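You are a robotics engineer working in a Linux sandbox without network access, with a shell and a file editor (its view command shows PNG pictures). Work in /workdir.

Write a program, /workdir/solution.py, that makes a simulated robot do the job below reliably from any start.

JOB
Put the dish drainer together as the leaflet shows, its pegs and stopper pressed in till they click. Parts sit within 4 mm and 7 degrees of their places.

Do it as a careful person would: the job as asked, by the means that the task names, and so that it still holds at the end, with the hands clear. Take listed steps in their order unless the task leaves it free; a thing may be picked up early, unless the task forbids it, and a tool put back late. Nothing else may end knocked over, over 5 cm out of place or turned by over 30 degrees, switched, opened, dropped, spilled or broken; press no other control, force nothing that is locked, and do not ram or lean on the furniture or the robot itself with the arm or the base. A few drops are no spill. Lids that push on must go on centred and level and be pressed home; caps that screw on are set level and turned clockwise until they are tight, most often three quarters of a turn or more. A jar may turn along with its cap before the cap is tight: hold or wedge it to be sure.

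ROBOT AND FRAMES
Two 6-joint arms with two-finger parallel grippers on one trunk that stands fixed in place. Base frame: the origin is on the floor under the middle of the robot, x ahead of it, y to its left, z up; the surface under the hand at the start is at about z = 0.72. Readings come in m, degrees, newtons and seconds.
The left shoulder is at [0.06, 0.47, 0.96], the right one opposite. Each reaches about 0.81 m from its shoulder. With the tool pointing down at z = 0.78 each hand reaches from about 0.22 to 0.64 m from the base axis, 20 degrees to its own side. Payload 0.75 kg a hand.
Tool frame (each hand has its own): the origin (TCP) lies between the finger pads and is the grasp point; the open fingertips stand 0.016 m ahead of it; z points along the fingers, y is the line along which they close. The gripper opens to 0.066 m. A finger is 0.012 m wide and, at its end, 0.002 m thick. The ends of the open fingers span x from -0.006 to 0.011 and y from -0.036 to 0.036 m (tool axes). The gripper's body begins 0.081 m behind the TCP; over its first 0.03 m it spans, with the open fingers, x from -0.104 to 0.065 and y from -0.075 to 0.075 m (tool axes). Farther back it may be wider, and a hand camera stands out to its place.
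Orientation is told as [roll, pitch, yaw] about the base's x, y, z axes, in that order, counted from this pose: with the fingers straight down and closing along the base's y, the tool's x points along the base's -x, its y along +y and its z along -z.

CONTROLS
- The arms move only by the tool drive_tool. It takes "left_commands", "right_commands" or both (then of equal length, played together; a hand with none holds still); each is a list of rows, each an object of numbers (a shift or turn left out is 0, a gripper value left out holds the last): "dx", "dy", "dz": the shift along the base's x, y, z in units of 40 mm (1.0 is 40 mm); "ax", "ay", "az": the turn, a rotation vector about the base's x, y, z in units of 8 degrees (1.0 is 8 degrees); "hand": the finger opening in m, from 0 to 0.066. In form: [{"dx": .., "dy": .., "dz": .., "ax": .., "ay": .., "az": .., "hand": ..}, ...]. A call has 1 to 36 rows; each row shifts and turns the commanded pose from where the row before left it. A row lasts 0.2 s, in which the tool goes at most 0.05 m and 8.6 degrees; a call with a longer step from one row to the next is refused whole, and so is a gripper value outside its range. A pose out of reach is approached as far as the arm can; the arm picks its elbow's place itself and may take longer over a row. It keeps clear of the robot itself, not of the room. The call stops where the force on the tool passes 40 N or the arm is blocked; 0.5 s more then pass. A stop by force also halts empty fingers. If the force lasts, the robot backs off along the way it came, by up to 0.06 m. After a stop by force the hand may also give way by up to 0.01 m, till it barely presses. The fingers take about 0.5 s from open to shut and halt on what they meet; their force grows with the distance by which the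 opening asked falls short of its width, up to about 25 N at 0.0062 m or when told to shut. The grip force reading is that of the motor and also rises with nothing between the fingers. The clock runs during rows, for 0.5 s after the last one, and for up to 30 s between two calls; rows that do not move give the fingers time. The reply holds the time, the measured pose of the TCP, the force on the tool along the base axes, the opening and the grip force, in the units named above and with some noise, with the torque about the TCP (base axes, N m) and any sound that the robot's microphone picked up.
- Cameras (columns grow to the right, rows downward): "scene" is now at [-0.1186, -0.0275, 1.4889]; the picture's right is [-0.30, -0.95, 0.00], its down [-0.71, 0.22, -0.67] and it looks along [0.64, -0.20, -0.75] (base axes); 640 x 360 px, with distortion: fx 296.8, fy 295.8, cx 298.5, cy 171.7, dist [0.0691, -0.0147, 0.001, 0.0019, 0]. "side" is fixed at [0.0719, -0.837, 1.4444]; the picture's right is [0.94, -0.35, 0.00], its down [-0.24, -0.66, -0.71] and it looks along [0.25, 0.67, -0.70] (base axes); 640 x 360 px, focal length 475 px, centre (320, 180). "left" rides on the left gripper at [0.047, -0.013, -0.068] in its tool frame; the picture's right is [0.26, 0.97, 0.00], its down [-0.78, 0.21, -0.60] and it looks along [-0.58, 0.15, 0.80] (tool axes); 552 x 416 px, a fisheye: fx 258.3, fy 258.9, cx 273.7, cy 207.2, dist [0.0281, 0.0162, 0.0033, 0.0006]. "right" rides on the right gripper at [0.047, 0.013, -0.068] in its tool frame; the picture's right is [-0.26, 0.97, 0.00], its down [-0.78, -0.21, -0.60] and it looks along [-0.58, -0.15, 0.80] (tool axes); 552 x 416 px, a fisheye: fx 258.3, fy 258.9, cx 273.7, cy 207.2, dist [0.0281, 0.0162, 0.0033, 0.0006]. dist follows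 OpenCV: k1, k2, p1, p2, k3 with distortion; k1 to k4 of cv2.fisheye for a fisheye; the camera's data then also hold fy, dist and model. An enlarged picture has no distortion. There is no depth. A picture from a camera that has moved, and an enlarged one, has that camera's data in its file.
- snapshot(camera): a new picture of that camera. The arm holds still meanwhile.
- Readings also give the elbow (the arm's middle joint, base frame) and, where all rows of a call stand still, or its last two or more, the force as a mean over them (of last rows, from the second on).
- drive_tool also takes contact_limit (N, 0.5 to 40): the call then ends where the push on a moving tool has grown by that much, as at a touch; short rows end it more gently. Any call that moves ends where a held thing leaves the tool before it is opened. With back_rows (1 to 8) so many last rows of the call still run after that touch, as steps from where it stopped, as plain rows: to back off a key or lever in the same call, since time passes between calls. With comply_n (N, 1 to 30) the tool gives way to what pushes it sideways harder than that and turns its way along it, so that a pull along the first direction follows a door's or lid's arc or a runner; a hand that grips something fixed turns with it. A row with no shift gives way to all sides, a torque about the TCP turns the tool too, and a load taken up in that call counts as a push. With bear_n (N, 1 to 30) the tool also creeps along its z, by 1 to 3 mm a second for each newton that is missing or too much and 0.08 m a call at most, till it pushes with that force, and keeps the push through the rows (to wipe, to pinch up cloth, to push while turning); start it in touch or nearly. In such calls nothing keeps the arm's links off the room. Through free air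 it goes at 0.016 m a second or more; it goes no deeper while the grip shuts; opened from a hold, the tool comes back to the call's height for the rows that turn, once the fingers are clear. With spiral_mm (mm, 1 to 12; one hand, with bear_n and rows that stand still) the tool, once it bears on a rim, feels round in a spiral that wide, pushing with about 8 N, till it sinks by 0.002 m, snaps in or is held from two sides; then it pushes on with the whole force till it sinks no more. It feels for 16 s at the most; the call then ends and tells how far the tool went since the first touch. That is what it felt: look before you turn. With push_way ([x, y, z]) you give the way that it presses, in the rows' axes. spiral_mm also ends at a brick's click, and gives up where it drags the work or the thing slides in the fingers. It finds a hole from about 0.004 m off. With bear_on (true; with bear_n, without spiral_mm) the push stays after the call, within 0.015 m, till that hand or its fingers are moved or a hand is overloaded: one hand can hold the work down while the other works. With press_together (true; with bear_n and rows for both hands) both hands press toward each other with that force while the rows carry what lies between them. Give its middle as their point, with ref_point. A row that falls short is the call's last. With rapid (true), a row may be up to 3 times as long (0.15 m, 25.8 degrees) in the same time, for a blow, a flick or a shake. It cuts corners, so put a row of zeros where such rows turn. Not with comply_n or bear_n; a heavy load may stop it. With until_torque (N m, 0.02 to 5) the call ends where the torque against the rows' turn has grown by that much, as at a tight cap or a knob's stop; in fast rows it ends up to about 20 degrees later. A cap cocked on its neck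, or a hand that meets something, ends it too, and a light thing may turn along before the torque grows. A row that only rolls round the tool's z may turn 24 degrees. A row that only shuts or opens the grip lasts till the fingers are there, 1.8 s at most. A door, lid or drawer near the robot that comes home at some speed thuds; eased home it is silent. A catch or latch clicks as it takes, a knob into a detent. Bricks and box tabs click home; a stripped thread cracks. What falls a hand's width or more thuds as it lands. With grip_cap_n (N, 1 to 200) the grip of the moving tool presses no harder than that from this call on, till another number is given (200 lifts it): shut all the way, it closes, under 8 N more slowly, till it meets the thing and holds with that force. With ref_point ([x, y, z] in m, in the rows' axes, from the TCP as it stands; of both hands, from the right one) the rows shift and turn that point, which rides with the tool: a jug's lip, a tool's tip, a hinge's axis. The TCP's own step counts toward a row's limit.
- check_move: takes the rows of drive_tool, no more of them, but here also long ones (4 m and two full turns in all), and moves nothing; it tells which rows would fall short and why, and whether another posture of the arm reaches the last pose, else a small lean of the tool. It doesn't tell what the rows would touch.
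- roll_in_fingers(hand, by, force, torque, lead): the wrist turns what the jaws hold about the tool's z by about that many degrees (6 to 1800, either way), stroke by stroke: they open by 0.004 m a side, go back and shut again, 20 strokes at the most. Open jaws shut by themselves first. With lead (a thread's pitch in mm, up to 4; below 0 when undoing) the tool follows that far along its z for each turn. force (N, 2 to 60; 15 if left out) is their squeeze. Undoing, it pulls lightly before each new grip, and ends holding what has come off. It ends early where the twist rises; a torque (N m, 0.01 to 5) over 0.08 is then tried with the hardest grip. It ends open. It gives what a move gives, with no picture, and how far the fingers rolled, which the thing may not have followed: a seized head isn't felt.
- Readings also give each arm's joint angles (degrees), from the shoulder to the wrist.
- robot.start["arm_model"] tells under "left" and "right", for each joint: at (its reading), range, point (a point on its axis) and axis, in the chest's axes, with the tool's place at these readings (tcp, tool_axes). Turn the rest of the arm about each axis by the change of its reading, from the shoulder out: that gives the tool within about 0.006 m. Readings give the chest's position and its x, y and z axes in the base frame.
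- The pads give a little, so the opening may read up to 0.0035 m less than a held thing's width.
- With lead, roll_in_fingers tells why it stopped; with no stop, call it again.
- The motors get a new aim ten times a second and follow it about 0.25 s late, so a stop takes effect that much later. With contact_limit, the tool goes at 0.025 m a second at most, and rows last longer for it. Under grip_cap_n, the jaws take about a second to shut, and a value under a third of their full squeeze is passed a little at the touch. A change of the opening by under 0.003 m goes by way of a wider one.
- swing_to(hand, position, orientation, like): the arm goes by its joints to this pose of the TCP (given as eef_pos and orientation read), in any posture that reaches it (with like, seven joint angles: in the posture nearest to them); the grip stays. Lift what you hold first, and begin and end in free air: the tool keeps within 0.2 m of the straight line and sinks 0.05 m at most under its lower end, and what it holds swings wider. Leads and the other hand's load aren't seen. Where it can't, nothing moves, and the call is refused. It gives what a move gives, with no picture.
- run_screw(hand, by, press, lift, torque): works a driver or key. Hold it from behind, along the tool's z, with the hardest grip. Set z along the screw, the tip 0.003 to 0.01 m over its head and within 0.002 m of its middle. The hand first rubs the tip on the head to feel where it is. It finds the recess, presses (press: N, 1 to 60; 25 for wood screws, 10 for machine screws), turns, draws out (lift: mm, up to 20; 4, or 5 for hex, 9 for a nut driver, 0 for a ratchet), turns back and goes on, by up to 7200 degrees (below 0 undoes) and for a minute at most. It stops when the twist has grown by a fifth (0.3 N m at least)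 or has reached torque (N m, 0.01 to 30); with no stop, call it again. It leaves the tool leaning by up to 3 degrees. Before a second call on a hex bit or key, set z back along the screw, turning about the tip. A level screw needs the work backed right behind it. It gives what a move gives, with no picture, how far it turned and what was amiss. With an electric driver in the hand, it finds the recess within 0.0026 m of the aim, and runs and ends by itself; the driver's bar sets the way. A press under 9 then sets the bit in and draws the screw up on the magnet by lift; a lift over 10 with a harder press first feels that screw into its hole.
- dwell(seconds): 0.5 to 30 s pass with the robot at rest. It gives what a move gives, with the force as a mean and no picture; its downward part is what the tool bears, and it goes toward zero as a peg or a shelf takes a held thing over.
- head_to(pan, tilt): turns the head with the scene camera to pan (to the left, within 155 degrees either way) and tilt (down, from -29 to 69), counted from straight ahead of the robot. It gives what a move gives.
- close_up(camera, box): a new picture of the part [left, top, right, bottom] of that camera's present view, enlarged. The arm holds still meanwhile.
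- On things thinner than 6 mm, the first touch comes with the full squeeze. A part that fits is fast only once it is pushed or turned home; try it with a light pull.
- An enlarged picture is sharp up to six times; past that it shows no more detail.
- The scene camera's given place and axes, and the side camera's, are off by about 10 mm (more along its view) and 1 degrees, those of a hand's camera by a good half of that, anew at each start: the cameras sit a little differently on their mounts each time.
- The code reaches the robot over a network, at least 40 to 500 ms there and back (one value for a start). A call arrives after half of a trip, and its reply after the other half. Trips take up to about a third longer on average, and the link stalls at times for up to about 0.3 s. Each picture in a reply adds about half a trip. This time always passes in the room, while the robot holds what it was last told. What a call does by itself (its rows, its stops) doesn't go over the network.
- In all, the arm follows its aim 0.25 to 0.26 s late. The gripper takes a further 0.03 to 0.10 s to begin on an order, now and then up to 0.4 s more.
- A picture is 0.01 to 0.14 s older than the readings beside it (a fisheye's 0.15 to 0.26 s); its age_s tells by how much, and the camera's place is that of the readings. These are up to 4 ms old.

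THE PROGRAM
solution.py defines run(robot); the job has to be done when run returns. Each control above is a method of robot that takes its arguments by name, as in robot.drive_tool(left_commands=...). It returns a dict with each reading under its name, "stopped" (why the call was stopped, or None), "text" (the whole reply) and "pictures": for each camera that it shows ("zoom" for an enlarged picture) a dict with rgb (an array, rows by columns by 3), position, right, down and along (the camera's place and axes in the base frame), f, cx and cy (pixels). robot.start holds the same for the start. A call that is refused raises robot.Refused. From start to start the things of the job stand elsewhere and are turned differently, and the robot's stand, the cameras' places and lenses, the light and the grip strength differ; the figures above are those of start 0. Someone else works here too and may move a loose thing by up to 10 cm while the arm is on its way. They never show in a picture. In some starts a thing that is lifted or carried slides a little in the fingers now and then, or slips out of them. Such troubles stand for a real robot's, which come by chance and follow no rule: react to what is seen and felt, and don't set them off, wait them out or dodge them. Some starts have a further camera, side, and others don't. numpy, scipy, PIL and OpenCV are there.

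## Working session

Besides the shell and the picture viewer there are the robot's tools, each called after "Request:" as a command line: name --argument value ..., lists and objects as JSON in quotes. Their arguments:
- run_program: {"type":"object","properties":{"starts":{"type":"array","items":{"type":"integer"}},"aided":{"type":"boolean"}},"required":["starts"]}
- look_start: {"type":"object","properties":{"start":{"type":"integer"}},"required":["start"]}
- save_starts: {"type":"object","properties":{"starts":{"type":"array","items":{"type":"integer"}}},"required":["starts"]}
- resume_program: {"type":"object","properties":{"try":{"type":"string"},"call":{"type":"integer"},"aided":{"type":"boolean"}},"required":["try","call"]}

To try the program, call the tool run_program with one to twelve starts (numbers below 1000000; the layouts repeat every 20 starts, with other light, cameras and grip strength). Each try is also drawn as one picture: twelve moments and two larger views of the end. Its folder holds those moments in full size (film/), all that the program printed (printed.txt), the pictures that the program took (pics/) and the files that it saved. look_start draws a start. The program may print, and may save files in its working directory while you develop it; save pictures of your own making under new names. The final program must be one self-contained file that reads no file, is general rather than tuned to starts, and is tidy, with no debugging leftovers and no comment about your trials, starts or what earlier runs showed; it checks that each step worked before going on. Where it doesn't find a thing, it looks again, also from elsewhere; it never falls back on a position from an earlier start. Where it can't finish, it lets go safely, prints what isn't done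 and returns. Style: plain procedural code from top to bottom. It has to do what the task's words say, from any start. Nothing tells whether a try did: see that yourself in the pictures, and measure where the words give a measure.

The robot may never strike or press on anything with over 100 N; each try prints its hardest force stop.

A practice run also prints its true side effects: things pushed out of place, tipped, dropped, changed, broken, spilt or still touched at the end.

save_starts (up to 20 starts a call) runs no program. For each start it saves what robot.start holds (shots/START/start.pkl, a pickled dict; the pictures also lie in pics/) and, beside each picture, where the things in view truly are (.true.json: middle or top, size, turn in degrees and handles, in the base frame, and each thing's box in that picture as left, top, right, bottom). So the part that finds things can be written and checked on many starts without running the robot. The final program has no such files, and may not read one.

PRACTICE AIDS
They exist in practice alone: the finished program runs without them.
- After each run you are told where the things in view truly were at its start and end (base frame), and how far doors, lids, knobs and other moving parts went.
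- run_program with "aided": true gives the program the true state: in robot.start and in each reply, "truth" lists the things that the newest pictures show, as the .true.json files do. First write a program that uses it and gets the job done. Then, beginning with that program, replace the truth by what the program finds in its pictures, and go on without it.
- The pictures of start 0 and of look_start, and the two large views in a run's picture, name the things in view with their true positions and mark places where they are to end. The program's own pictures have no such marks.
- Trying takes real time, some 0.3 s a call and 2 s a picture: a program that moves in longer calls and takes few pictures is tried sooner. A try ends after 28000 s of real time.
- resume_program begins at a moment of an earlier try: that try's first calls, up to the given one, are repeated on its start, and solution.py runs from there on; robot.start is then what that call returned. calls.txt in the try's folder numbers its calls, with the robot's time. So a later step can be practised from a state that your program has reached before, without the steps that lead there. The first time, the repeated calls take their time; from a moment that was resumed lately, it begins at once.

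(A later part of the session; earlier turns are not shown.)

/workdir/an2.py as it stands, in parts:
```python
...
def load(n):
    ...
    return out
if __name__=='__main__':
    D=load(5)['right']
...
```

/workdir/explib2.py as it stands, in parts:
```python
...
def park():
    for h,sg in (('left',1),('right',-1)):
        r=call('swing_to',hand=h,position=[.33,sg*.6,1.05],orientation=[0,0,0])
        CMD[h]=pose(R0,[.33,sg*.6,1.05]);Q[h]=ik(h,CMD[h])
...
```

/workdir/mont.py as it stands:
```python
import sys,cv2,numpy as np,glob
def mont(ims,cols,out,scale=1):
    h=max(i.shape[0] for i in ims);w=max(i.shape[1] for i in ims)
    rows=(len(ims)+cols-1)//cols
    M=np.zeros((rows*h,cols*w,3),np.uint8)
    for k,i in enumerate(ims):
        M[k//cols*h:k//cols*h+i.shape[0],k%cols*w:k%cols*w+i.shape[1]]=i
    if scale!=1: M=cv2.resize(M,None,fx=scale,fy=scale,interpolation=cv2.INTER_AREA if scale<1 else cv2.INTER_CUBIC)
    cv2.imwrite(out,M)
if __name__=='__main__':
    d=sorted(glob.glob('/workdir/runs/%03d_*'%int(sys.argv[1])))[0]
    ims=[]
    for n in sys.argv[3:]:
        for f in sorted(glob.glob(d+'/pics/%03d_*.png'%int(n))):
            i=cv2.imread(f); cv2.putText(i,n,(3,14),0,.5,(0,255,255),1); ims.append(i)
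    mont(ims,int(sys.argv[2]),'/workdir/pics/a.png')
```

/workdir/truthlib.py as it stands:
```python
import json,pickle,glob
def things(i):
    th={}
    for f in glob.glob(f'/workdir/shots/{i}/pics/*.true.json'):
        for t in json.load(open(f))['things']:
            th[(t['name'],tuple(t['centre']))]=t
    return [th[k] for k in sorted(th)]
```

Request:
run_program --starts '[0,1,3]' --aided true

```text
start 0: the program ran to its end; ended at 173 s after 153 calls; force stops 0; side effects: none; picture: runs/006_start0/film.png
truly, at the start (base frame, m): bamboo rail middle [0.255, 0.155, 0.742], turned -96.0 degrees; bamboo rail middle [0.522, -0.369, 0.742], turned 3.0 degrees; plate hoop middle [0.352, 0.2, 0.779], turned -90.0 degrees; plate hoop middle [0.39, 0.2, 0.779], turned -90.0 degrees; plate hoop middle [0.428, 0.2, 0.779], turned -90.0 degrees; plate hoop middle [0.466, 0.2, 0.779], turned -90.0 degrees; plate hoop middle [0.504, 0.2, 0.779], turned -90.0 degrees; plate hoop middle [0.542, 0.2, 0.779], turned -90.0 degrees; cutlery cup middle [0.431, -0.511, 0.773], turned 48.0 degrees; cup divider middle [0.385, -0.325, 0.786], turned -90.0 degrees; glass peg middle [0.52, -0.425, 0.792], turned -90.0 degrees; glass peg middle [0.46, -0.425, 0.792], turned -90.0 degrees; glass peg middle [0.4, -0.425, 0.792], turned -90.0 degrees; drain stopper middle [0.32, -0.511, 0.734], turned -139.0 degrees; oak work board middle [0.395, -0.08, 0.735], turned -90.0 degrees; drainer base middle [0.435, -0.08, 0.742], turned -90.0 degrees
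truly, at the end (base frame, m): bamboo rail middle [0.255, 0.155, 0.742], turned -96.0 degrees; bamboo rail middle [0.522, -0.369, 0.742], turned 3.0 degrees; plate hoop middle [0.352, 0.2, 0.779], turned -90.0 degrees; plate hoop middle [0.39, 0.2, 0.779], turned -90.0 degrees; plate hoop middle [0.428, 0.2, 0.779], turned -90.0 degrees; plate hoop middle [0.466, 0.2, 0.779], turned -90.0 degrees; plate hoop middle [0.504, 0.2, 0.779], turned -90.0 degrees; plate hoop middle [0.542, 0.2, 0.779], turned -90.0 degrees; cutlery cup middle [0.431, -0.511, 0.773], turned 48.0 degrees; cup divider middle [0.385, -0.325, 0.786], turned -90.0 degrees; glass peg middle [0.52, -0.425, 0.792], turned -90.0 degrees; glass peg middle [0.46, -0.425, 0.792], turned -90.0 degrees; glass peg middle [0.4, -0.425, 0.792], turned -90.0 degrees; drain stopper middle [0.32, -0.511, 0.734], turned -139.0 degrees; oak work board middle [0.395, -0.08, 0.735], turned -90.0 degrees; drainer base middle [0.435, -0.08, 0.742], turned -90.0 degrees

start 1: the program ran to its end; ended at 149 s after 153 calls; force stops 0; side effects: none; picture: runs/006_start1/film.png
truly, at the start (base frame, m): bamboo rail middle [0.32, 0.155, 0.742], turned -87.0 degrees; bamboo rail middle [0.32, -0.115, 0.742], turned -92.0 degrees; plate hoop middle [0.402, 0.3, 0.779], turned -90.0 degrees; plate hoop middle [0.44, 0.3, 0.779], turned -90.0 degrees; plate hoop middle [0.478, 0.3, 0.779], turned -90.0 degrees; plate hoop middle [0.516, 0.3, 0.779], turned -90.0 degrees; plate hoop middle [0.554, 0.3, 0.779], turned -90.0 degrees; plate hoop middle [0.592, 0.3, 0.779], turned -90.0 degrees; cutlery cup middle [0.518, -0.239, 0.777], turned -61.0 degrees; cup divider middle [0.435, -0.225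, 0.786], turned -90.0 degrees; glass peg middle [0.57, -0.325, 0.792], turned -90.0 degrees; glass peg middle [0.51, -0.325, 0.792], turned -90.0 degrees; glass peg middle [0.45, -0.325, 0.792], turned -90.0 degrees; drain stopper middle [0.285, -0.345, 0.744], turned 24.0 degrees; oak work board middle [0.445, 0.02, 0.735], turned -90.0 degrees; drainer base middle [0.485, 0.02, 0.742], turned -90.0 degrees
truly, at the end (base frame, m): bamboo rail middle [0.32, 0.155, 0.742], turned -87.0 degrees; bamboo rail middle [0.32, -0.115, 0.742], turned -92.0 degrees; plate hoop middle [0.402, 0.3, 0.779], turned -90.0 degrees; plate hoop middle [0.44, 0.3, 0.779], turned -90.0 degrees; plate hoop middle [0.478, 0.3, 0.779], turned -90.0 degrees; plate hoop middle [0.516, 0.3, 0.779], turned -90.0 degrees; plate hoop middle [0.554, 0.3, 0.779], turned -90.0 degrees; plate hoop middle [0.592, 0.3, 0.779], turned -90.0 degrees; cutlery cup middle [0.518, -0.239, 0.777], turned -61.0 degrees; cup divider middle [0.435, -0.225, 0.786], turned -90.0 degrees; glass peg middle [0.57, -0.325, 0.792], turned -90.0 degrees; glass peg middle [0.51, -0.325, 0.792], turned -90.0 degrees; glass peg middle [0.45, -0.325, 0.792], turned -90.0 degrees; drain stopper middle [0.285, -0.345, 0.744], turned 24.0 degrees; oak work board middle [0.445, 0.02, 0.735], turned -90.0 degrees; drainer base middle [0.485, 0.02, 0.742], turned -90.0 degrees

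start 3: the program ran to its end; ended at 134 s after 153 calls; force stops 0; side effects: none; picture: runs/006_start3/film.png
truly, at the start (base frame, m): bamboo rail middle [0.301, 0.187, 0.732], turned 90.0 degrees; bamboo rail middle [0.397, -0.328, 0.741], turned 118.0 degrees; plate hoop middle [0.452, 0.35, 0.779], turned -90.0 degrees; plate hoop middle [0.49, 0.35, 0.779], turned -90.0 degrees; plate hoop middle [0.528, 0.35, 0.779], turned -90.0 degrees; plate hoop middle [0.566, 0.35, 0.779], turned -90.0 degrees; plate hoop middle [0.604, 0.35, 0.779], turned -90.0 degrees; plate hoop middle [0.642, 0.35, 0.779], turned -90.0 degrees; cutlery cup middle [0.632, -0.371, 0.773], turned 48.0 degrees; cup divider middle [0.485, -0.175, 0.786], turned -90.0 degrees; glass peg middle [0.62, -0.275, 0.792], turned -90.0 degrees; glass peg middle [0.56, -0.275, 0.792], turned -90.0 degrees; glass peg middle [0.5, -0.275, 0.792], turned -90.0 degrees; drain stopper middle [0.524, -0.229, 0.744], turned -12.0 degrees; oak work board middle [0.495, 0.07, 0.735], turned -90.0 degrees; drainer base middle [0.535, 0.07, 0.742], turned -90.0 degrees
truly, at the end (base frame, m): bamboo rail middle [0.301, 0.187, 0.732], turned 90.0 degrees; bamboo rail middle [0.397, -0.328, 0.741], turned 118.0 degrees; plate hoop middle [0.452, 0.35, 0.779], turned -90.0 degrees; plate hoop middle [0.49, 0.35, 0.779], turned -90.0 degrees; plate hoop middle [0.528, 0.35, 0.779], turned -90.0 degrees; plate hoop middle [0.566, 0.35, 0.779], turned -90.0 degrees; plate hoop middle [0.604, 0.35, 0.779], turned -90.0 degrees; plate hoop middle [0.642, 0.35, 0.779], turned -90.0 degrees; cutlery cup middle [0.632, -0.371, 0.773], turned 48.0 degrees; cup divider middle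 [0.485, -0.175, 0.786], turned -90.0 degrees; glass peg middle [0.62, -0.275, 0.792], turned -90.0 degrees; glass peg middle [0.56, -0.275, 0.792], turned -90.0 degrees; glass peg middle [0.5, -0.275, 0.792], turned -90.0 degrees; drain stopper middle [0.524, -0.229, 0.744], turned -12.0 degrees; oak work board middle [0.495, 0.07, 0.735], turned -90.0 degrees
```

```bash
cd /workdir; ls runs; tail -3 runs/006*/calls.txt; ls runs/006*/pics | grep png | tr '\n' ' '
```

```text
002_start3
003_start3
004_start0
005_start12
006_start0
006_start1
006_start3
000_left.png 000_right.png 000_scene.png 000_side.png 005_scene.png 006_zoom.png 007_zoom.png 008_zoom.png 009_zoom.png 010_zoom.png 011_zoom.png 012_zoom.png 013_zoom.png 016_right.png 017_zoom.png 019_right.png 020_zoom.png 023_right.png 024_zoom.png 026_right.png 027_zoom.png 030_zoom.png 032_zoom.png 034_zoom.png 037_zoom.png 039_zoom.png 042_right.png 043_zoom.png 045_right.png 046_zoom.png 049_right.png 050_zoom.png 052_right.png 053_zoom.png 056_right.png 057_zoom.png 059_zoom.png 061_zoom.png 064_zoom.png 066_zoom.png 068_zoom.png 071_right.png 072_zoom.png 074_right.png 075_zoom.png 078_right.png 079_zoom.png 083_left.png 084_zoom.png 086_left.png 087_zoom.png 090_left.png 091_zoom.png 093_left.png 094_zoom.png 096_zoom.png 099_zoom.png 101_zoom.png 104_zoom.png 106_zoom.png 108_left.png 109_zoom.png 112_left.png 113_zoom.png 115_left.png 116_zoom.png 119_left.png 120_zoom.png 122_left.png 123_zoom.png 126_zoom.png 128_zoom.png 130_zoom.png 132_zoom.png 135_zoom.png 137_left.png 138_zoom.png 140_left.png 141_zoom.png 144_left.png 145_zoom.png 149_right.png 150_left.png 151_zoom.png 152_zoom.png 154_right.png 155_left.png 156_zoom.png 157_zoom.png 159_right.png 160_left.png 161_zoom.png 162_zoom.png 165_right.png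 166_left.png 167_zoom.png 168_zoom.png 170_zoom.png 173_zoom.png 177_zoom.png 000_left.png 000_right.png 000_scene.png 000_side.png 005_scene.png 006_zoom.png 007_zoom.png 008_zoom.png 009_zoom.png 010_zoom.png 011_zoom.png 012_zoom.png 013_zoom.png 016_right.png 017_zoom.png 019_right.png 020_zoom.png 023_right.png 024_zoom.png 026_right.png 027_zoom.png 029_zoom.png 032_zoom.png 034_zoom.png 036_zoom.png 039_zoom.png 041_right.png 042_zoom.png 045_right.png 046_zoom.png 048_right.png 049_zoom.png 052_right.png 053_zoom.png 055_right.png 056_zoom.png 059_zoom.png 061_zoom.png 063_zoom.png 066_zoom.png 068_zoom.png 071_right.png 072_zoom.png 074_right.png 075_zoom.png 077_right.png 078_zoom.png 083_left.png 084_zoom.png 086_left.png 087_zoom.png 090_left.png 091_zoom.png 093_left.png 094_zoom.png 096_zoom.png 099_zoom.png 101_zoom.png 104_zoom.png 106_zoom.png 108_left.png 109_zoom.png 112_left.png 113_zoom.png 115_left.png 116_zoom.png 119_left.png 120_zoom.png 122_left.png 123_zoom.png 125_zoom.png 128_zoom.png 130_zoom.png 132_zoom.png 134_zoom.png 137_left.png 138_zoom.png 140_left.png 141_zoom.png 144_left.png 145_zoom.png 148_right.png 149_left.png 150_zoom.png 151_zoom.png 154_right.png 155_left.png 156_zoom.png 157_zoom.png 159_right.png 160_left.png 161_zoom.png 162_zoom.png 164_right.png 165_left.png 166_zoom.png 167_zoom.png 170_zoom.png 172_zoom.png 176_zoom.png 000_left.png 000_right.png 000_scene.png 000_side.png 004_scene.png 005_zoom.png 006_zoom.png 007_zoom.png 008_zoom.png 009_zoom.png 010_zoom.png 011_zoom.png 012_zoom.png 015_right.png 016_zoom.png 018_right.png 019_zoom.png 021_right.png 022_zoom.png 024_right.png 026_zoom.png 028_zoom.png 030_zoom.png 033_zoom.png 035_zoom.png 037_zoom.png 040_right.png 041_zoom.png 043_right.png 044_zoom.png 046_right.png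 047_zoom.png 050_right.png 051_zoom.png 053_right.png 054_zoom.png 056_zoom.png 059_zoom.png 061_zoom.png 063_zoom.png 066_zoom.png 068_right.png 069_zoom.png 071_right.png 072_zoom.png 075_right.png 076_zoom.png 080_left.png 081_zoom.png 083_left.png 084_zoom.png 086_left.png 087_zoom.png 090_left.png 091_zoom.png 093_zoom.png 095_zoom.png 098_zoom.png 100_zoom.png 102_zoom.png 105_left.png 106_zoom.png 108_left.png 109_zoom.png 111_left.png 112_zoom.png 115_left.png 116_zoom.png 118_left.png 119_zoom.png 121_zoom.png 124_zoom.png 126_zoom.png 128_zoom.png 131_zoom.png 133_left.png 134_zoom.png 137_left.png 138_zoom.png 140_left.png 141_zoom.png 145_right.png 146_left.png 147_zoom.png 148_zoom.png 150_right.png 151_left.png 152_zoom.png 153_zoom.png 155_right.png 156_left.png 157_zoom.png 158_zoom.png 161_right.png 162_left.png 163_zoom.png 164_zoom.png 166_zoom.png 169_zoom.png 173_zoom.png tail: option used in invalid context -- 3
```

```bash
cd /workdir; cat > ld.py <<'E'
import glob,json,pickle,cv2,numpy as np,os
from mont import mont
def loadrun(name,rgb=True):
    d=glob.glob('/workdir/runs/'+name+'*')[0]
    L=pickle.load(open(d+'/log.pkl','rb'))
    fs=[f for f in sorted(glob.glob(d+'/pics/*.png'),key=lambda f:int(os.path.basename(f).split('_')[0])) if not os.path.basename(f).startswith('000')]
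    out=[];k=0;last={}
    for i,(n,kw,r) in enumerate(L):
        last.update(r)
        for cam,c in r['pictures'].items():
            c=dict(c);c['file']=fs[k];k+=1
            if rgb:c['rgb']=cv2.imread(c['file'])[:,:,::-1].copy()
            c['cam']=kw['camera'];c['zoom']=cam=='zoom';c['read']=dict(last);c['call']=i+1
            out.append(c)
    return out,L
E
ls -la --time-style=full-iso runs/006*/log.pkl; python3 -c "
from ld import *
P,L=loadrun('006_start3')
print(len(P)); print(L[4][2].keys())
mont([P[i]['rgb'][:,:,::-1] for i in (-3,-2,-1,8,2,3,6,7)],2,'pics/a.png')
"
```

```text
-rw-r--r-- 1 agent agent 542892 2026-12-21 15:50:03.567242750 +0000 runs/006_start0/log.pkl
-rw-r--r-- 1 agent agent 543431 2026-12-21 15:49:42.547242025 +0000 runs/006_start1/log.pkl
-rw-r--r-- 1 agent agent 538348 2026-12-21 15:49:31.647241650 +0000 runs/006_start3/log.pkl
96
dict_keys(['stopped', 'text', '5.84 times; it has an f, cx and cy of its own', 'truth', 'pictures'])
```

View /workdir/pics/a.png

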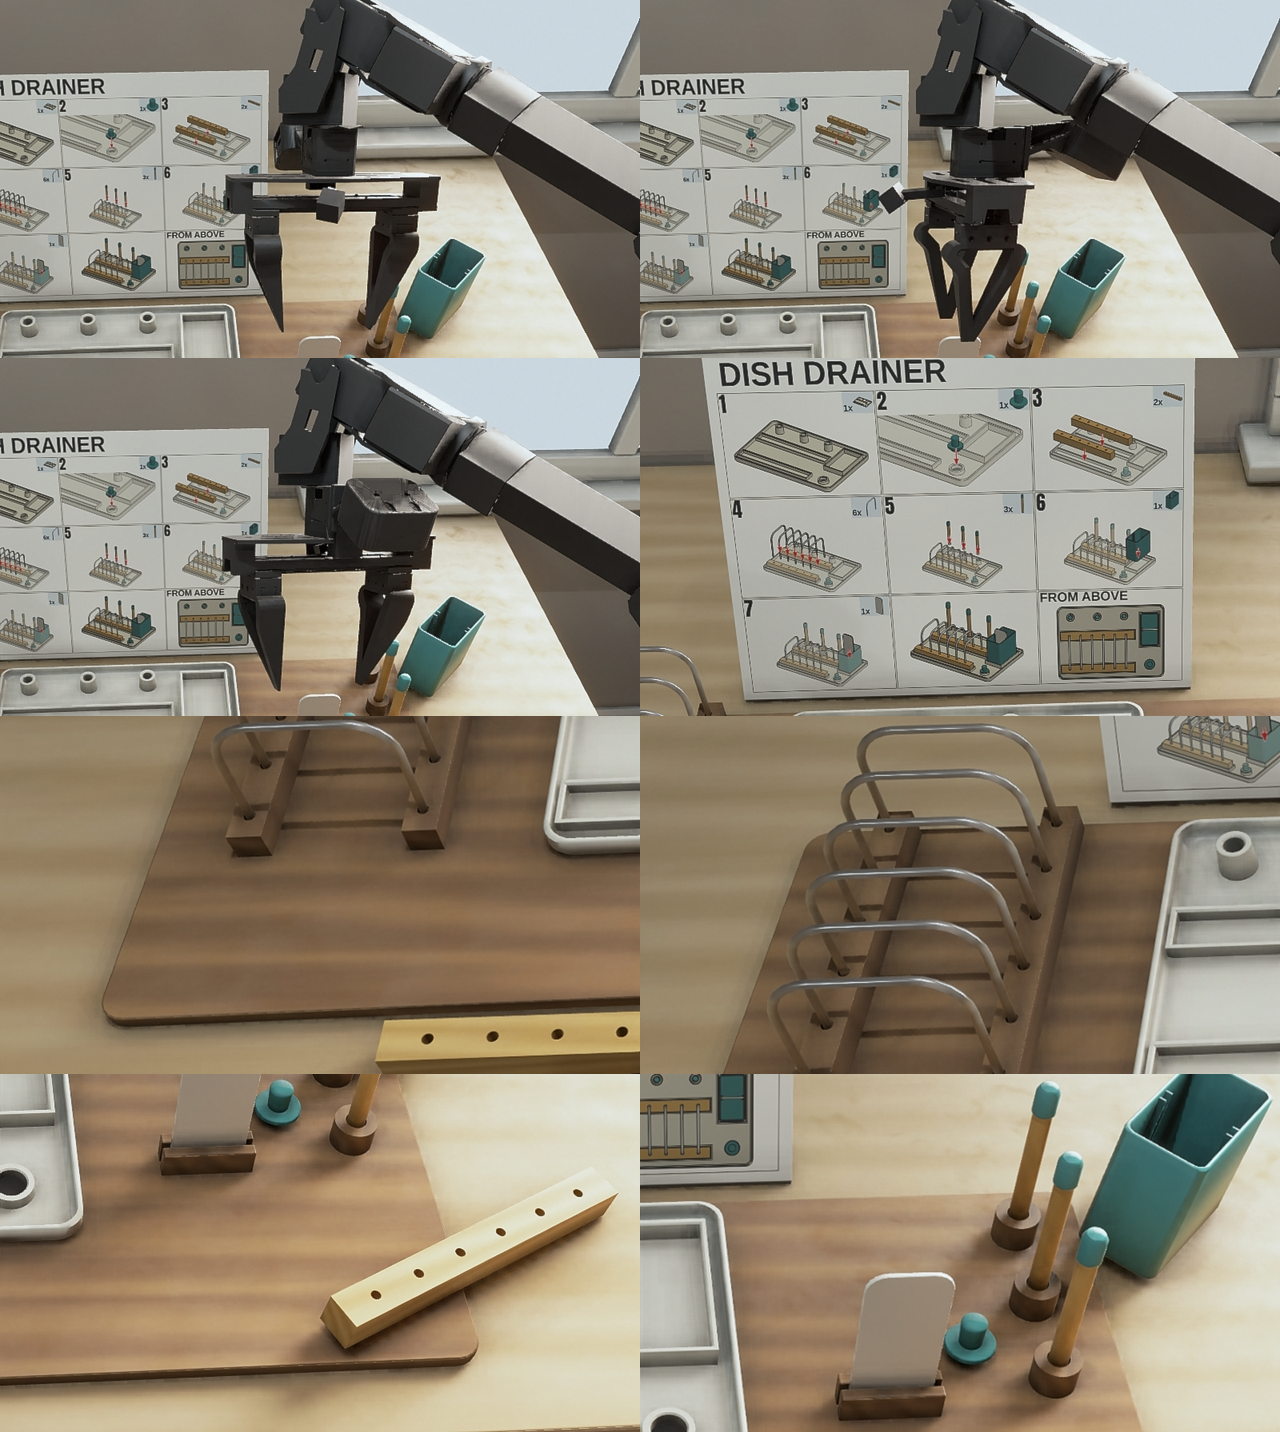

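```bash
mkdir -p /workdir/src; cd /workdir/src; cat > a_geom.py <<'E'
import numpy as np
import cv2
from scipy.spatial import ConvexHull

cv2.setNumThreads(1)
RNG = np.random.default_rng(1)
MM = 0.001
DEG = np.pi / 180
EX, EY, EZ = np.eye(3)


# ---------------------------------------------------------------- geometry

def unit(v):
    v = np.asarray(v, float)
    return v / (np.linalg.norm(v, axis=-1, keepdims=True) + 1e-12)


def rot(v):
    """Rotation matrix of a rotation vector."""
    return cv2.Rodrigues(np.array(v, float))[0]


def rotvec(R):
    """Rotation vector of a rotation matrix."""
    w = np.array([R[2, 1] - R[1, 2], R[0, 2] - R[2, 0], R[1, 0] - R[0, 1]]) / 2
    s, c = np.linalg.norm(w), (np.trace(R[:3, :3]) - 1) / 2
    if s < 1e-3 and c < 0:
        return cv2.Rodrigues(np.array(R[:3, :3]))[0].ravel()
    return w * (np.arctan2(s, c) / s if s > 1e-12 else 1.0)


def pose(p=(0, 0, 0), R=None):
    T = np.eye(4)
    T[:3, 3] = p
    if R is not None:
        T[:3, :3] = R
    return T


def turned(v):
    return pose(R=rot(v))


def inv(T):
    return pose(-T[:3, :3].T @ T[:3, 3], T[:3, :3].T)


def apply(T, P):
    return np.asarray(P, float) @ T[:3, :3].T + T[:3, 3]


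def nudged(T, x):
    """T shifted by x[:3] and turned about its own origin by x[3:6], both in the outer frame."""
    return pose(T[:3, 3] + x[:3], rot(x[3:6]) @ T[:3, :3])


def shifted(T, d):
    return pose(T[:3, 3] + d, T[:3, :3])


def difference(A, B):
    """The x for which nudged(B, x) is A."""
    return np.r_[A[:3, 3] - B[:3, 3], rotvec(A[:3, :3] @ B[:3, :3].T)]


def angle(a, b):
    return np.arccos(np.clip(unit(a) @ unit(b), -1, 1))


def turn_between(a, b):
    """The smallest rotation that takes direction a to direction b."""
    return rot(unit(np.cross(a, b)) * angle(a, b))


def spread(*groups):
    """A diagonal square root of a covariance, from groups of standard deviations."""
    return np.diag(np.concatenate([np.atleast_1d(g) for g in groups]).astype(float))
E
cat > b_shape.py <<'E'


# ---------------------------------------------------------------- shapes
# A shape is a set of convex solids and of edge samples. A sample is a row of: point, tangent,
# the normals of the two faces that meet there, a direction to the marked side, and its kind.
# The marked side is the brighter one (LIGHT), the more teal one (TEAL), the more yellow one
# (WOOD) or the less yellow one (GREY); a PLAIN edge may be any change of colour.

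LIGHT, TEAL, WOOD, GREY, PLAIN = range(5)


def box(centre, size):
    corners = np.array([[x, y, z] for x in (-.5, .5) for y in (-.5, .5) for z in (-.5, .5)])
    return np.array(centre) + corners * size


def circle(r, z, centre=(0, 0), n=32):
    a = np.arange(n) * 2 * np.pi / n
    return np.c_[centre[0] + r * np.cos(a), centre[1] + r * np.sin(a), np.full(n, z)]


def lathe(profile, centre=(0, 0), n=32):
    return np.vstack([circle(r, z, centre, n) for r, z in profile])


def rounded(sx, sy, r, z, centre=(0, 0), n=6):
    """A rectangle with round corners, anticlockwise."""
    points = []
    for k, (i, j) in enumerate(((1, 1), (-1, 1), (-1, -1), (1, -1))):
        for a in (np.linspace(0, 1, n) + k) * np.pi / 2 if r else [0]:
            points.append([centre[0] + i * (sx / 2 - r) + r * np.cos(a),
                           centre[1] + j * (sy / 2 - r) + r * np.sin(a), z])
    return np.array(points)


def samples_along(a, b, step, *rest):
    n = max(1, round(np.linalg.norm(b - a) / step))
    t = (np.arange(n)[:, None] + .5) / n
    return np.c_[a + t * (b - a), np.tile(np.hstack([unit(b - a), *rest]), (n, 1))]


def marks(loop, kind, inside, step=2 * MM, normal=EZ):
    """Samples round an anticlockwise loop on a face; inside tells where its marked side is."""
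    rows = []
    for a, b in zip(loop, np.roll(loop, -1, 0)):
        side = np.cross(normal, unit(b - a)) * (1 if inside else -1)
        rows.append(samples_along(a, b, step, normal, normal, side, kind))
    return np.vstack(rows)


def outline(points, kind, step=2 * MM):
    """Samples on the edges of a convex solid, of which a view uses those on its silhouette."""
    hull = ConvexHull(points)
    rows = []
    for i, neighbours in enumerate(hull.neighbors):
        for k, j in enumerate(neighbours):
            n1, n2 = hull.equations[i, :3], hull.equations[j, :3]
            if j > i and n1 @ n2 < .9999:
                a, b = points[np.delete(hull.simplices[i], k)]
                rows.append(samples_along(a, b, step, n1, n2, -unit(n1 + n2), kind))
    return np.vstack(rows)


def shape(solids, edges=()):
    planes = [np.unique(ConvexHull(s).equations.round(6), axis=0) for s in solids]
    centres = np.array([(s.min(0) + s.max(0)) / 2 for s in solids])
    radii = np.array([np.linalg.norm(s - c, axis=1).max() for s, c in zip(solids, centres)])
    return dict(points=np.vstack(solids), planes=planes, centres=centres, radii=radii,
                edges=np.vstack(edges) if len(edges) else np.zeros((0, 16)))


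def blocked(body, eye, points, reach, grow):
    """Which rays from eye to points meet the body before reach (1 is at the point)."""
    rays = points - eye
    along = unit(rays)
    offsets = body['centres'] - eye
    off_axis = (offsets ** 2).sum(1) - (along @ offsets.T) ** 2
    near = off_axis < (body['radii'] + abs(grow)) ** 2
    hit = np.zeros(len(points), bool)
    reach = np.broadcast_to(reach, len(points))
    for k in np.flatnonzero(near.any(0)):
        index = np.flatnonzero(near[:, k] & ~hit)
        planes = body['planes'][k]
        rate = rays[index] @ planes[:, :3].T
        t = (grow - planes[:, :3] @ eye - planes[:, 3]) / np.where(abs(rate) < 1e-12, 1e-12, rate)
        enter = np.where(rate <= -1e-12, t, 0).max(1)
        leave = np.where(rate > -1e-12, t, 1e9).min(1)
        hit[index] = (enter < leave) & (enter < reach[index]) & (leave > 0)
    return hit


def clearance(body, points, far=.03):
    """About how far each point is outside the body, up to far."""
    gap = np.full(len(points), far)
    distance = (points ** 2).sum(1)[:, None] - 2 * points @ body['centres'].T + (body['centres'] ** 2).sum(1)
    near = distance < (body['radii'] + far) ** 2
    for k in np.flatnonzero(near.any(0)):
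        planes, index = body['planes'][k], near[:, k]
        gap[index] = np.minimum(gap[index], (points[index] @ planes[:, :3].T + planes[:, 3]).max(1))
    return gap
E
cat > d_vision.py <<'E'


# ---------------------------------------------------------------- fitting shapes to pictures

def camera_pose(pic):
    u, _, v = np.linalg.svd(np.array([pic['right'], pic['down'], pic['along']], float).T)
    return pose(pic['position'], u @ v)


def project(pic, P):
    """Pixels of points given in the camera's frame."""
    x, y, z = P[..., 0], P[..., 1], P[..., 2]
    if pic.get('model') == 'fisheye':
        k = pic['dist']
        r = np.hypot(x, y) + 1e-12
        t = np.arctan2(r, z)
        s = t * (1 + t ** 2 * (k[0] + t ** 2 * (k[1] + t ** 2 * (k[2] + t ** 2 * k[3])))) / r
        a, b = x * s, y * s
    else:
        z = np.maximum(z, 1e-3)
        a, b = x / z, y / z
        if pic.get('dist') is not None:
            k1, k2, p1, p2, k3 = pic['dist']
            r = np.minimum(a * a + b * b, 3.0)
            s = 1 + r * (k1 + r * (k2 + r * k3))
            a, b = (a * s + 2 * p1 * a * b + p2 * (r + 2 * a * a),
                    b * s + p1 * (r + 2 * b * b) + 2 * p2 * a * b)
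    return np.stack([pic['f'] * a + pic['cx'] - .5, pic.get('fy', pic['f']) * b + pic['cy'] - .5], -1)


def in_picture(pic, uv, margin=4):
    height, width = pic['rgb'].shape[:2]
    inside = ((uv > margin) & (uv < np.array([width, height]) - 1 - margin)).all(-1)
    if pic.get('model') == 'fisheye':
        inside &= np.linalg.norm(uv - [pic['cx'], pic['cy']], axis=-1) < 1.08 * pic['f']
    return inside


def hues(rgb):
    """Brightness, and how teal and how yellow, along the last axis."""
    r, g, b = rgb[..., 0], rgb[..., 1], rgb[..., 2]
    total = r + g + b + 25
    return total, (g + b - 2 * r) / total, (r + g - 2 * b) / total


def smoothed(pic):
    if 'smooth' not in pic:
        pic['smooth'] = cv2.GaussianBlur(np.asarray(pic['rgb'], np.float32), (0, 0), .7)
    return pic['smooth']


def visible_samples(pic, camera, things, k, most):
    """The edge samples of things[k] that this picture should show."""
    body, T = things[k]
    rows = body['edges']
    eye = apply(inv(T), camera[:3, 3])
    view = unit(eye - rows[:, :3])
    a, b = (rows[:, 6:9] * view).sum(1), (rows[:, 9:12] * view).sum(1)
    is_mark = (rows[:, 6:9] == rows[:, 9:12]).all(1)
    keep = np.where(is_mark, a > .15, a * b < 0) & (abs((rows[:, 3:6] * view).sum(1)) < .997)
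    rows, is_mark = rows[keep], is_mark[keep]
    keep = in_picture(pic, project(pic, apply(inv(camera) @ T, rows[:, :3])))
    rows, is_mark = rows[keep], is_mark[keep]
    if len(rows) > 2 * most:
        keep = np.linspace(0, len(rows) - 1, 2 * most).astype(int)
        rows, is_mark = rows[keep], is_mark[keep]
    rows = rows[~blocked(body, eye, rows[:, :3], np.where(is_mark, .999, 1e3), -.25 * MM)]
    for j, (other, U) in enumerate(things):
        if j != k and len(rows):
            to_other = inv(U) @ T
            rows = rows[~blocked(other, apply(to_other, eye), apply(to_other, rows[:, :3]), .995,
                                 other.get('slack', .3 * MM))]
    return rows[np.linspace(0, len(rows) - 1, min(len(rows), most)).astype(int)]


def edge_terms(pics, scene, x, wanted, most):
    """For each picture and wanted thing: pixels, normals and the pixels' derivatives by x."""
    steps = [scene(x)] + [scene(x + 1e-3 * e) for e in np.eye(len(x))]
    cameras, things = steps[0]
    terms = []
    for i, pic in enumerate(pics):
        for k in wanted:
            rows = visible_samples(pic, cameras[i], things, k, most)
            if len(rows) < 3:
                continue
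            views = np.array([inv(c[i]) @ t[k][1] for c, t in steps])
            all_uv = project(pic, rows[:, :3] @ views[:, :3, :3].transpose(0, 2, 1) + views[:, None, :3, 3])
            uv = all_uv[0]
            tangent = unit(project(pic, apply(views[0], rows[:, :3] + 1e-4 * rows[:, 3:6])) - uv)
            side = project(pic, apply(views[0], rows[:, :3] + 1e-4 * rows[:, 12:15])) - uv
            normal = tangent[:, ::-1] * [1, -1]
            normal *= np.where((normal * side).sum(1) < 0, -1, 1)[:, None]
            depth = np.linalg.norm(apply(views[0], rows[:, :3]), axis=1)
            terms.append(dict(pic=pic, view=i, thing=k, uv=uv, normal=normal, rows=rows,
                              kind=rows[:, 15].astype(int), scale=pic['f'] / depth,
                              J=((all_uv[1:] - uv) / 1e-3).transpose(1, 2, 0)))
    return terms


def edge_offsets(term, radius):
    """For each sample, the way to the best edge along its normal, and that edge's strength."""
    uv, normal, kind = term['uv'], term['normal'], term['kind'][:, None]
    half = int(np.ceil(radius.max())) + 3
    d = np.arange(-half, half + 1)
    line = uv[:, None] + d[:, None] * normal[:, None]
    profile = 0
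    for along in (-1.5, 0, 1.5):
        at = (line + along * (normal[:, ::-1] * [1, -1])[:, None]).astype(np.float32)
        profile = profile + cv2.remap(smoothed(term['pic']), at, None, cv2.INTER_LINEAR,
                                      borderMode=cv2.BORDER_REPLICATE) / 3
    total, teal, yellow = hues(profile)
    change = (profile[:, 3:-1] - profile[:, 1:-3]) / 2
    size = np.linalg.norm(change, axis=2) * 3 ** .5
    size = np.where(kind == LIGHT, np.maximum(change.sum(2), 0), size)
    teal, yellow = teal[:, 4:] - teal[:, :-4], yellow[:, 4:] - yellow[:, :-4]
    gate = np.select([kind == TEAL, kind == WOOD, kind == GREY], [teal / .25, yellow / .06, -yellow / .06], 1)
    contrast = size / total[:, 2:-2]
    strength = (contrast / (contrast + .02) * np.clip(gate, 0, 1))[:, 1:-1]
    before, here, after = size[:, :-2], size[:, 1:-1], size[:, 2:]
    offset = d[3:-3] + np.clip((before - after) / (2 * (before - 2 * here + after) - 1e-9), -.5, .5)
    merit = strength * np.exp(-(offset / radius[:, None]) ** 2) * ((here > before) & (here >= after))
    merit *= abs(offset) <= radius[:, None]
    best = np.arange(len(uv)), merit.argmax(1)
    return offset[best], np.where(merit[best] > 0, strength[best], 0)


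def edge_maps(pic, kind, shrink):
    """Edge strength of one kind for twelve directions of the normal, in a smaller picture."""
    key = 'maps', kind, shrink
    if key not in pic:
        fine = max(1, shrink // 2)
        image = cv2.resize(smoothed(pic), None, fx=1 / fine, fy=1 / fine, interpolation=cv2.INTER_AREA)
        total, teal, yellow = hues(image)
        layers = {LIGHT: [np.log(total)], TEAL: [teal * .4], WOOD: [yellow], GREY: [-yellow],
                  PLAIN: [np.log(total), yellow]}[kind]
        slopes = [(cv2.Sobel(v, -1, 1, 0) / 8, cv2.Sobel(v, -1, 0, 1) / 8) for v in layers]
        size = (int(np.ceil(pic['rgb'].shape[1] / shrink)), int(np.ceil(pic['rgb'].shape[0] / shrink)))
        maps = []
        for a in np.arange(12) * np.pi / 6:
            c, s = np.float32(np.cos(a)), np.float32(np.sin(a))
            across = [gx * c + gy * s for gx, gy in slopes]
            across = sum(map(abs, across)) if kind == PLAIN else across[0]
            across = np.maximum(across - 1.2 * sum(abs(gy * c - gx * s) for gx, gy in slopes) - .002, 0)
            small = cv2.resize(across / (across + .02), size, interpolation=cv2.INTER_AREA)
            maps.append(np.sqrt(cv2.GaussianBlur(small, (0, 0), .7)))
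        maps = np.array(maps)
        maps[:, [0, -1]] = maps[:, :, [0, -1]] = maps.mean()
        pic[key] = maps
    return pic[key]


def map_scores(pic, kind, normal, uv, shrink):
    """Edge strength at the pixels uv, whose last but one axis runs over the samples."""
    score = np.zeros(uv.shape[:-1], np.float32)
    direction = np.round(np.arctan2(normal[..., 1], normal[..., 0]) * 6 / np.pi).astype(int) % 12
    for k in np.unique(kind):
        maps, chosen = edge_maps(pic, k, shrink), kind == k
        column = np.clip(((uv[..., chosen, 0] + .5) / shrink).astype(int), 0, maps.shape[2] - 1)
        row = np.clip(((uv[..., chosen, 1] + .5) / shrink).astype(int), 0, maps.shape[1] - 1)
        score[..., chosen] = maps[direction[..., chosen], row, column]
    return score


def rough_search(pics, scene, x, wanted):
    """A random search over x, from coarse to fine, for the best overall match of edges."""
    terms = edge_terms(pics, scene, x, wanted, 130)
    if not terms:
        return x
    motion = np.concatenate([np.einsum('nk,nkd->nd', t['normal'], t['J']) for t in terms])
    strengths, axes = np.linalg.eigh(motion.T @ motion / len(motion))
    pixels = np.sqrt(np.maximum(strengths, 1e-9))
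    shrink = int(2 ** np.clip(np.round(np.log2(pixels.max() / 3)), 1, 4))
    crowd = RNG.normal(size=(1500, len(x))) * 1.1 * (pixels > .4 * shrink) @ axes.T
    crowd[0] = 0
    while True:
        for narrow in (1.0, .6, .4):
            score = sum(map_scores(t['pic'], t['kind'], t['normal'],
                                   t['uv'] + (crowd @ t['J'].reshape(-1, len(x)).T).reshape(len(crowd), -1, 2),
                                   shrink).sum(1) for t in terms) / len(motion)
            best = crowd[np.argsort(.002 * ((x + crowd) ** 2).sum(1) - score)[:30]]
            step = np.minimum(narrow * shrink * .7 / pixels, .5 * narrow)
            crowd = np.r_[best, np.repeat(best, 10, 0) + RNG.normal(size=(300, len(x))) * step @ axes.T]
        if shrink <= 2:
            return x + best[0]
        shrink //= 2


def fit(pics, scene, root, wanted, rough=True, start=None):
    """Fits the unknowns of scene(x) -> (camera poses, things) to the pictures.

    root is the square root of their covariance beforehand. Gives x, its new root, and for each
    wanted thing how many of its samples lie on an edge and how many were looked at."""
    def scaled(z):
        return scene(root @ z)

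    z = np.zeros(root.shape[1]) if start is None else np.linalg.lstsq(root, start, rcond=None)[0]
    if rough:
        z = rough_search(pics, scaled, z, wanted)
    information = np.eye(len(z))
    for radius in (6, 4, 2.5, 2):
        terms = edge_terms(pics, scaled, z, wanted, 350)
        if not terms:
            break
        for t in terms:
            t['noise'] = np.hypot(.35, .1 * MM * t['scale'])
            t['offset'], t['strength'] = edge_offsets(t, radius * t['noise'] / .45)
        A = np.concatenate([np.einsum('nk,nkd->nd', t['normal'], t['J']) for t in terms])
        offset, strength, noise = (np.concatenate([t[k] for t in terms]) for k in ('offset', 'strength', 'noise'))
        step = np.zeros(len(z))
        for width in (2.0, 1.4, 1.0, .7):
            miss = (offset - A @ step) / noise
            weight = .15 * strength ** 2 / noise ** 2 / (1 + (miss / (width * radius)) ** 2) ** 2
            information = A.T @ (A * weight[:, None]) + np.eye(len(z))
            step = np.linalg.solve(information, A.T @ (weight * offset) - z)
        z = z + step
        for t in terms:
            t['miss'] = t['offset'] - np.einsum('nk,nkd->nd', t['normal'], t['J']) @ step
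            t['good'] = (abs(t['miss']) < 2.2 * t['noise']) & (t['strength'] > .25)
    good = {k: sum(int(t['good'].sum()) for t in terms if t['thing'] == k) for k in wanted}
    seen = {k: sum(len(t['good']) for t in terms if t['thing'] == k) for k in wanted}
    return dict(x=root @ z, root=root @ np.linalg.cholesky(np.linalg.inv(information)), odd=np.linalg.norm(z),
                good=good, seen=seen, share={k: good[k] / max(seen[k], 1) for k in wanted}, terms=terms)
E
cd ..; cat > dev.py <<'E'
import glob,sys,time
import numpy as np
np.set_printoptions(precision=2,suppress=True,linewidth=200)
from ld import *
import truthlib
def use(*names):
    g=sys._getframe(1).f_globals
    for n in names:
        f=glob.glob(f'/workdir/src/{n}_*.py')[0]; exec(compile(open(f).read(),f,'exec'),g)
def draw(pic,terms,s=1):
    im=cv2.resize(np.ascontiguousarray(pic['rgb'][:,:,::-1]),None,fx=s,fy=s,interpolation=cv2.INTER_CUBIC)
    for t in terms:
        if t['pic'] is pic:
            for i,u in enumerate(t['uv']):
                g=t['good'][i] if 'good' in t else True
                if 'miss' in t: u=u+t['normal'][i]*(t['offset'][i]-t['miss'][i])
                cv2.circle(im,tuple(np.round(((u+.5)*s-.5)*4).astype(int).tolist()),3,(0,255,0) if g else (0,0,255),-1,cv2.LINE_AA,2)
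    return im
def show(ims,cols=2,scale=1): mont(ims,cols,'/workdir/pics/a.png',scale)
E
cat > ba_base.py <<'E'
from dev import *
use('a','b','d')
names='cxn cxf cy cw cl ct cz rx ry rw rl rt rz dx dy dro dri dz sx sy sp sro sri sz'.split()
p0=np.array([-80,20,40,25,221,3.3,11, 33,-117,101,57.5,3.3,15, -74,-116,15,10.5,13, 75,40,80,10.5,7,25.])
def edges(p):
    d=dict(zip(names,p*MM));E=[]
    def ring(loop,n,inside):
        a=loop;b=np.roll(loop,-1,0)
        for i in range(len(a)):
            m=n[i%len(n)];t=(np.arange(m)[:,None]+.5)/m;T=unit(b[i]-a[i])
            E.append(np.c_[a[i]+t*(b[i]-a[i]),np.tile(np.r_[T,EZ,EZ,np.cross(EZ,T)*(1 if inside else -1),0],(m,1))])
    for cx in (d['cxn'],d['cxf']):
        ring(rounded(d['cw'],d['cl'],0,d['cz'],(cx,d['cy'])),(8,30),False)
        ring(rounded(d['cw']+2*d['ct'],d['cl']+2*d['ct'],0,d['cz'],(cx,d['cy'])),(8,30),True)
    ring(rounded(d['rw'],d['rl'],0,d['rz'],(d['rx'],d['ry'])),(20,12),False)
    ring(rounded(d['rw']+2*d['rt'],d['rl']+2*d['rt'],0,d['rz'],(d['rx'],d['ry'])),(20,12),True)
    ring(circle(d['dro'],d['dz'],(d['dx'],d['dy'])),(1,),True);ring(circle(d['dri'],d['dz'],(d['dx'],d['dy'])),(1,),False)
    for k in (-1,0,1):
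        c=(d['sx'],d['sy']+k*d['sp'])
        ring(circle(d['sro'],d['sz'],c,24),(1,),True);ring(circle(d['sri'],d['sz'],c,24),(1,),False)
    return np.vstack(E)
def model(p):
    m=shape([box((0,0,-.01),(.2,.3,.001))],[edges(p)]);m['edges']=np.c_[m['edges'],np.arange(len(m['edges']))];return m
if __name__=='__main__':
    views=[]
    for run,B in (('004',(.435,-.08)),('006_start0',(.435,-.08)),('006_start1',(.485,.02)),('006_start3',(.535,.07))):
        P,L=loadrun(run);TB=pose([*B,.73]);M=model(p0)
        for i,c in enumerate(P):
            if not c['zoom'] or (run=='004' and i>14) or (run!='004' and (i>76 or i in(2,3,4,6,7,8))): continue
            C=camera_pose(c)
            root=spread([.012]*3,[.02]*3) if c['cam']=='scene' else spread([.008]*3,[.04]*3)
            t=time.time()
            f=fit([c],lambda x:([nudged(C,x)],[(M,TB)]),root,[0])
            print(run,i,c['cam'],f['x'][:3]*1e3,f['x'][3:]/DEG,f['good'],f['seen'],round(time.time()-t,2))
            for k in list(c):
                if isinstance(k,tuple) or k=='smooth': del c[k]
            if f['share'][0]>.35 and f['good'][0]>60: views.append((c,inv(TB)@nudged(C,f['x'])))
    pickle.dump(views,open('views.pkl','wb'))
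E
python3 ba_base.py | awk 'NR<62'
```

```text
004 1 scene [-21.38  -0.15  21.89] [-0.16 -0.84  0.1 ] {0: 269} {0: 350} 0.17
004 2 scene [-34.73   4.16  10.14] [-0.4  -1.88 -0.  ] {0: 205} {0: 319} 0.14
004 3 scene [-15.38  -5.53  34.4 ] [ 0.47 -0.15 -0.14] {0: 196} {0: 350} 0.14
004 4 scene [ 4.9  -0.82  3.3 ] [-0.35 -0.84  0.03] {0: 94} {0: 192} 0.15
004 5 scene [-18.93   8.43  27.4 ] [-0.59 -0.52 -0.12] {0: 127} {0: 169} 0.14
004 7 right [ 0.46  1.3  -6.33] [ 1.63  1.14 -2.78] {0: 196} {0: 350} 0.15
004 9 right [ 8.21  0.12 -3.71] [ 2.41  3.17 -3.86] {0: 157} {0: 350} 0.17
004 11 right [ 2.87  1.69 -5.76] [ 1.4   1.23 -3.86] {0: 66} {0: 97} 0.14
004 12 right [ 4.24 -1.04 -5.51] [ 2.75  1.84 -4.17] {0: 154} {0: 339} 0.14
004 14 right [ 0.7  3.3 -6.5] [ 1.24 -0.39 -3.27] {0: 72} {0: 130} 0.16
006_start0 1 scene [-23.95  -2.45  20.37] [-0.08 -0.94  0.15] {0: 251} {0: 350} 0.15
006_start0 5 scene [-23.94  -1.62  20.51] [-0.14 -0.94  0.14] {0: 252} {0: 350} 0.13
006_start0 10 right [ 4.45  2.71 -6.7 ] [ 1.35  1.72 -3.1 ] {0: 208} {0: 350} 0.14
006_start0 12 right [-11.84   3.52  -9.55] [ 2.03  0.24 -3.16] {0: 188} {0: 350} 0.14
006_start0 14 right [ 6.82 -0.71 -4.7 ] [ 2.13  2.32 -3.57] {0: 190} {0: 350} 0.15
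006_start0 16 right [-9.47  4.92 -8.22] [ 1.87  1.42 -3.44] {0: 207} {0: 350} 0.14
006_start0 17 right [-10.29   5.3   -8.46] [ 1.94  1.08 -3.3 ] {0: 200} {0: 350} 0.14
006_start0 18 right [-9.57  4.79 -8.68] [ 1.99  1.4  -3.2 ] {0: 225} {0: 350} 0.14
006_start0 19 right [-10.84   5.28  -8.45] [ 1.98  1.2  -3.19] {0: 211} {0: 350} 0.13
006_start0 20 right [-9.63  5.42 -7.97] [ 1.95  1.41 -3.25] {0: 221} {0: 350} 0.13
006_start0 21 right [-9.27  4.7  -7.67] [ 1.88  1.66 -3.47] {0: 198} {0: 350} 0.14
006_start0 23 right [ 3.62  0.11 -2.43] [ 2.63  2.48 -3.64] {0: 182} {0: 350} 0.14
006_start0 25 right [-0.13  4.64 -4.58] [ 1.59  2.48 -3.78] {0: 200} {0: 350} 0.14
006_start0 27 right [  0.77   3.72 -11.34] [ 1.34  1.05 -2.71] {0: 261} {0: 350} 0.17
006_start0 29 right [ 6.35 -5.15 -2.  ] [ 3.75  2.51 -3.77] {0: 163} {0: 350} 0.15
006_start0 31 right [-4.3   6.5  -6.01] [ 2.33  0.28 -3.54] {0: 226} {0: 350} 0.15
006_start0 32 right [-3.4   6.03 -5.42] [ 2.41  0.54 -3.47] {0: 220} {0: 350} 0.15
006_start0 33 right [-3.36  6.58 -6.17] [ 2.3  0.6 -3.6] {0: 209} {0: 350} 0.15
006_start0 34 right [-2.73  5.79 -4.48] [ 2.48  0.78 -3.44] {0: 234} {0: 350} 0.16
006_start0 35 right [-3.79  6.84 -6.54] [ 2.45  0.36 -3.54] {0: 209} {0: 350} 0.17
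006_start0 36 right [-8.07  4.92 -7.02] [ 2.44 -0.76 -3.21] {0: 182} {0: 350} 0.17
006_start0 38 right [ -0.39   1.68 -11.87] [ 2.06 -0.15 -3.4 ] {0: 163} {0: 350} 0.16
006_start0 40 right [-6.69  5.83 -5.92] [ 1.85  1.32 -3.75] {0: 181} {0: 350} 0.14
006_start0 42 right [ 2.22  3.79 -2.92] [ 2.17  1.32 -3.65] {0: 188} {0: 350} 0.16
006_start0 44 left [2.29 6.5  3.75] [ 0.18  1.65 -3.24] {0: 146} {0: 350} 0.14
006_start0 46 left [0.   4.63 1.53] [-1.   -0.9  -3.47] {0: 183} {0: 350} 0.15
006_start0 48 left [1.81 6.36 3.79] [ 0.22  0.4  -3.27] {0: 194} {0: 350} 0.14
006_start0 50 left [1.23 5.72 3.38] [ 0.79  0.93 -3.52] {0: 191} {0: 350} 0.14
006_start0 51 left [0.63 5.93 3.13] [ 0.87  1.   -3.49] {0: 186} {0: 350} 0.15
006_start0 52 left [0.76 5.05 3.88] [ 0.81  0.88 -3.44] {0: 189} {0: 350} 0.15
006_start0 53 left [-1.92  5.85  1.95] [ 0.74  0.5  -3.42] {0: 184} {0: 350} 0.17
006_start0 54 left [-0.63  5.64  2.74] [ 0.64  0.47 -3.49] {0: 194} {0: 350} 0.16
006_start0 55 left [1.1  6.04 3.2 ] [ 0.72  0.73 -3.53] {0: 197} {0: 350} 0.16
006_start0 57 left [-2.52  4.25 -0.31] [-0.14  0.89 -3.16] {0: 176} {0: 289} 0.15
006_start0 59 left [-2.7   4.34  1.81] [ 0.04  1.09 -3.82] {0: 168} {0: 312} 0.15
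006_start0 61 left [-0.93  6.57  1.43] [ 0.59  0.15 -3.34] {0: 199} {0: 350} 0.14
006_start0 63 left [6.79 7.86 4.16] [-0.46  0.91 -3.76] {0: 171} {0: 350} 0.14
006_start0 65 left [-2.6   4.22  0.8 ] [ 1.96  1.04 -2.49] {0: 118} {0: 255} 0.16
006_start0 66 left [-3.5   5.16 -1.34] [ 1.55  0.59 -2.72] {0: 143} {0: 272} 0.16
006_start0 67 left [-3.75  6.15 -1.12] [ 1.4   0.53 -2.83] {0: 187} {0: 336} 0.16
006_start0 68 left [-2.49  3.72  1.35] [ 2.05  1.49 -2.41] {0: 96} {0: 218} 0.15
006_start0 69 left [-2.19  4.55  0.97] [ 2.1   1.07 -2.39] {0: 115} {0: 275} 0.14
006_start0 70 left [-2.7   3.75  1.07] [ 2.08  1.35 -2.36] {0: 107} {0: 216} 0.15
006_start0 72 left [-0.19  6.71  2.5 ] [ 0.05  1.24 -4.16] {0: 189} {0: 350} 0.15
006_start0 74 left [2.58 3.87 3.5 ] [ 0.01  0.8  -3.58] {0: 158} {0: 350} 0.14
006_start0 76 left [0.86 3.88 3.34] [ 1.01  0.1  -3.42] {0: 179} {0: 350} 0.16
006_start1 1 scene [  1.09  12.41 -10.23] [ 0.36 -0.98 -0.28] {0: 245} {0: 350} 0.14
006_start1 5 scene [ 0.75 13.77 -8.73] [ 0.28 -0.94 -0.3 ] {0: 220} {0: 350} 0.12
006_start1 10 right [-1.52  5.3  -5.67] [-0.64 -3.77 -0.12] {0: 182} {0: 350} 0.15
006_start1 12 right [-1.63  2.21 -0.96] [-0.7  -2.81 -0.31] {0: 173} {0: 350} 0.16
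006_start1 14 right [ 1.15  3.53 -2.98] [-0.54 -2.67  0.02] {0: 165} {0: 350} 0.14
```

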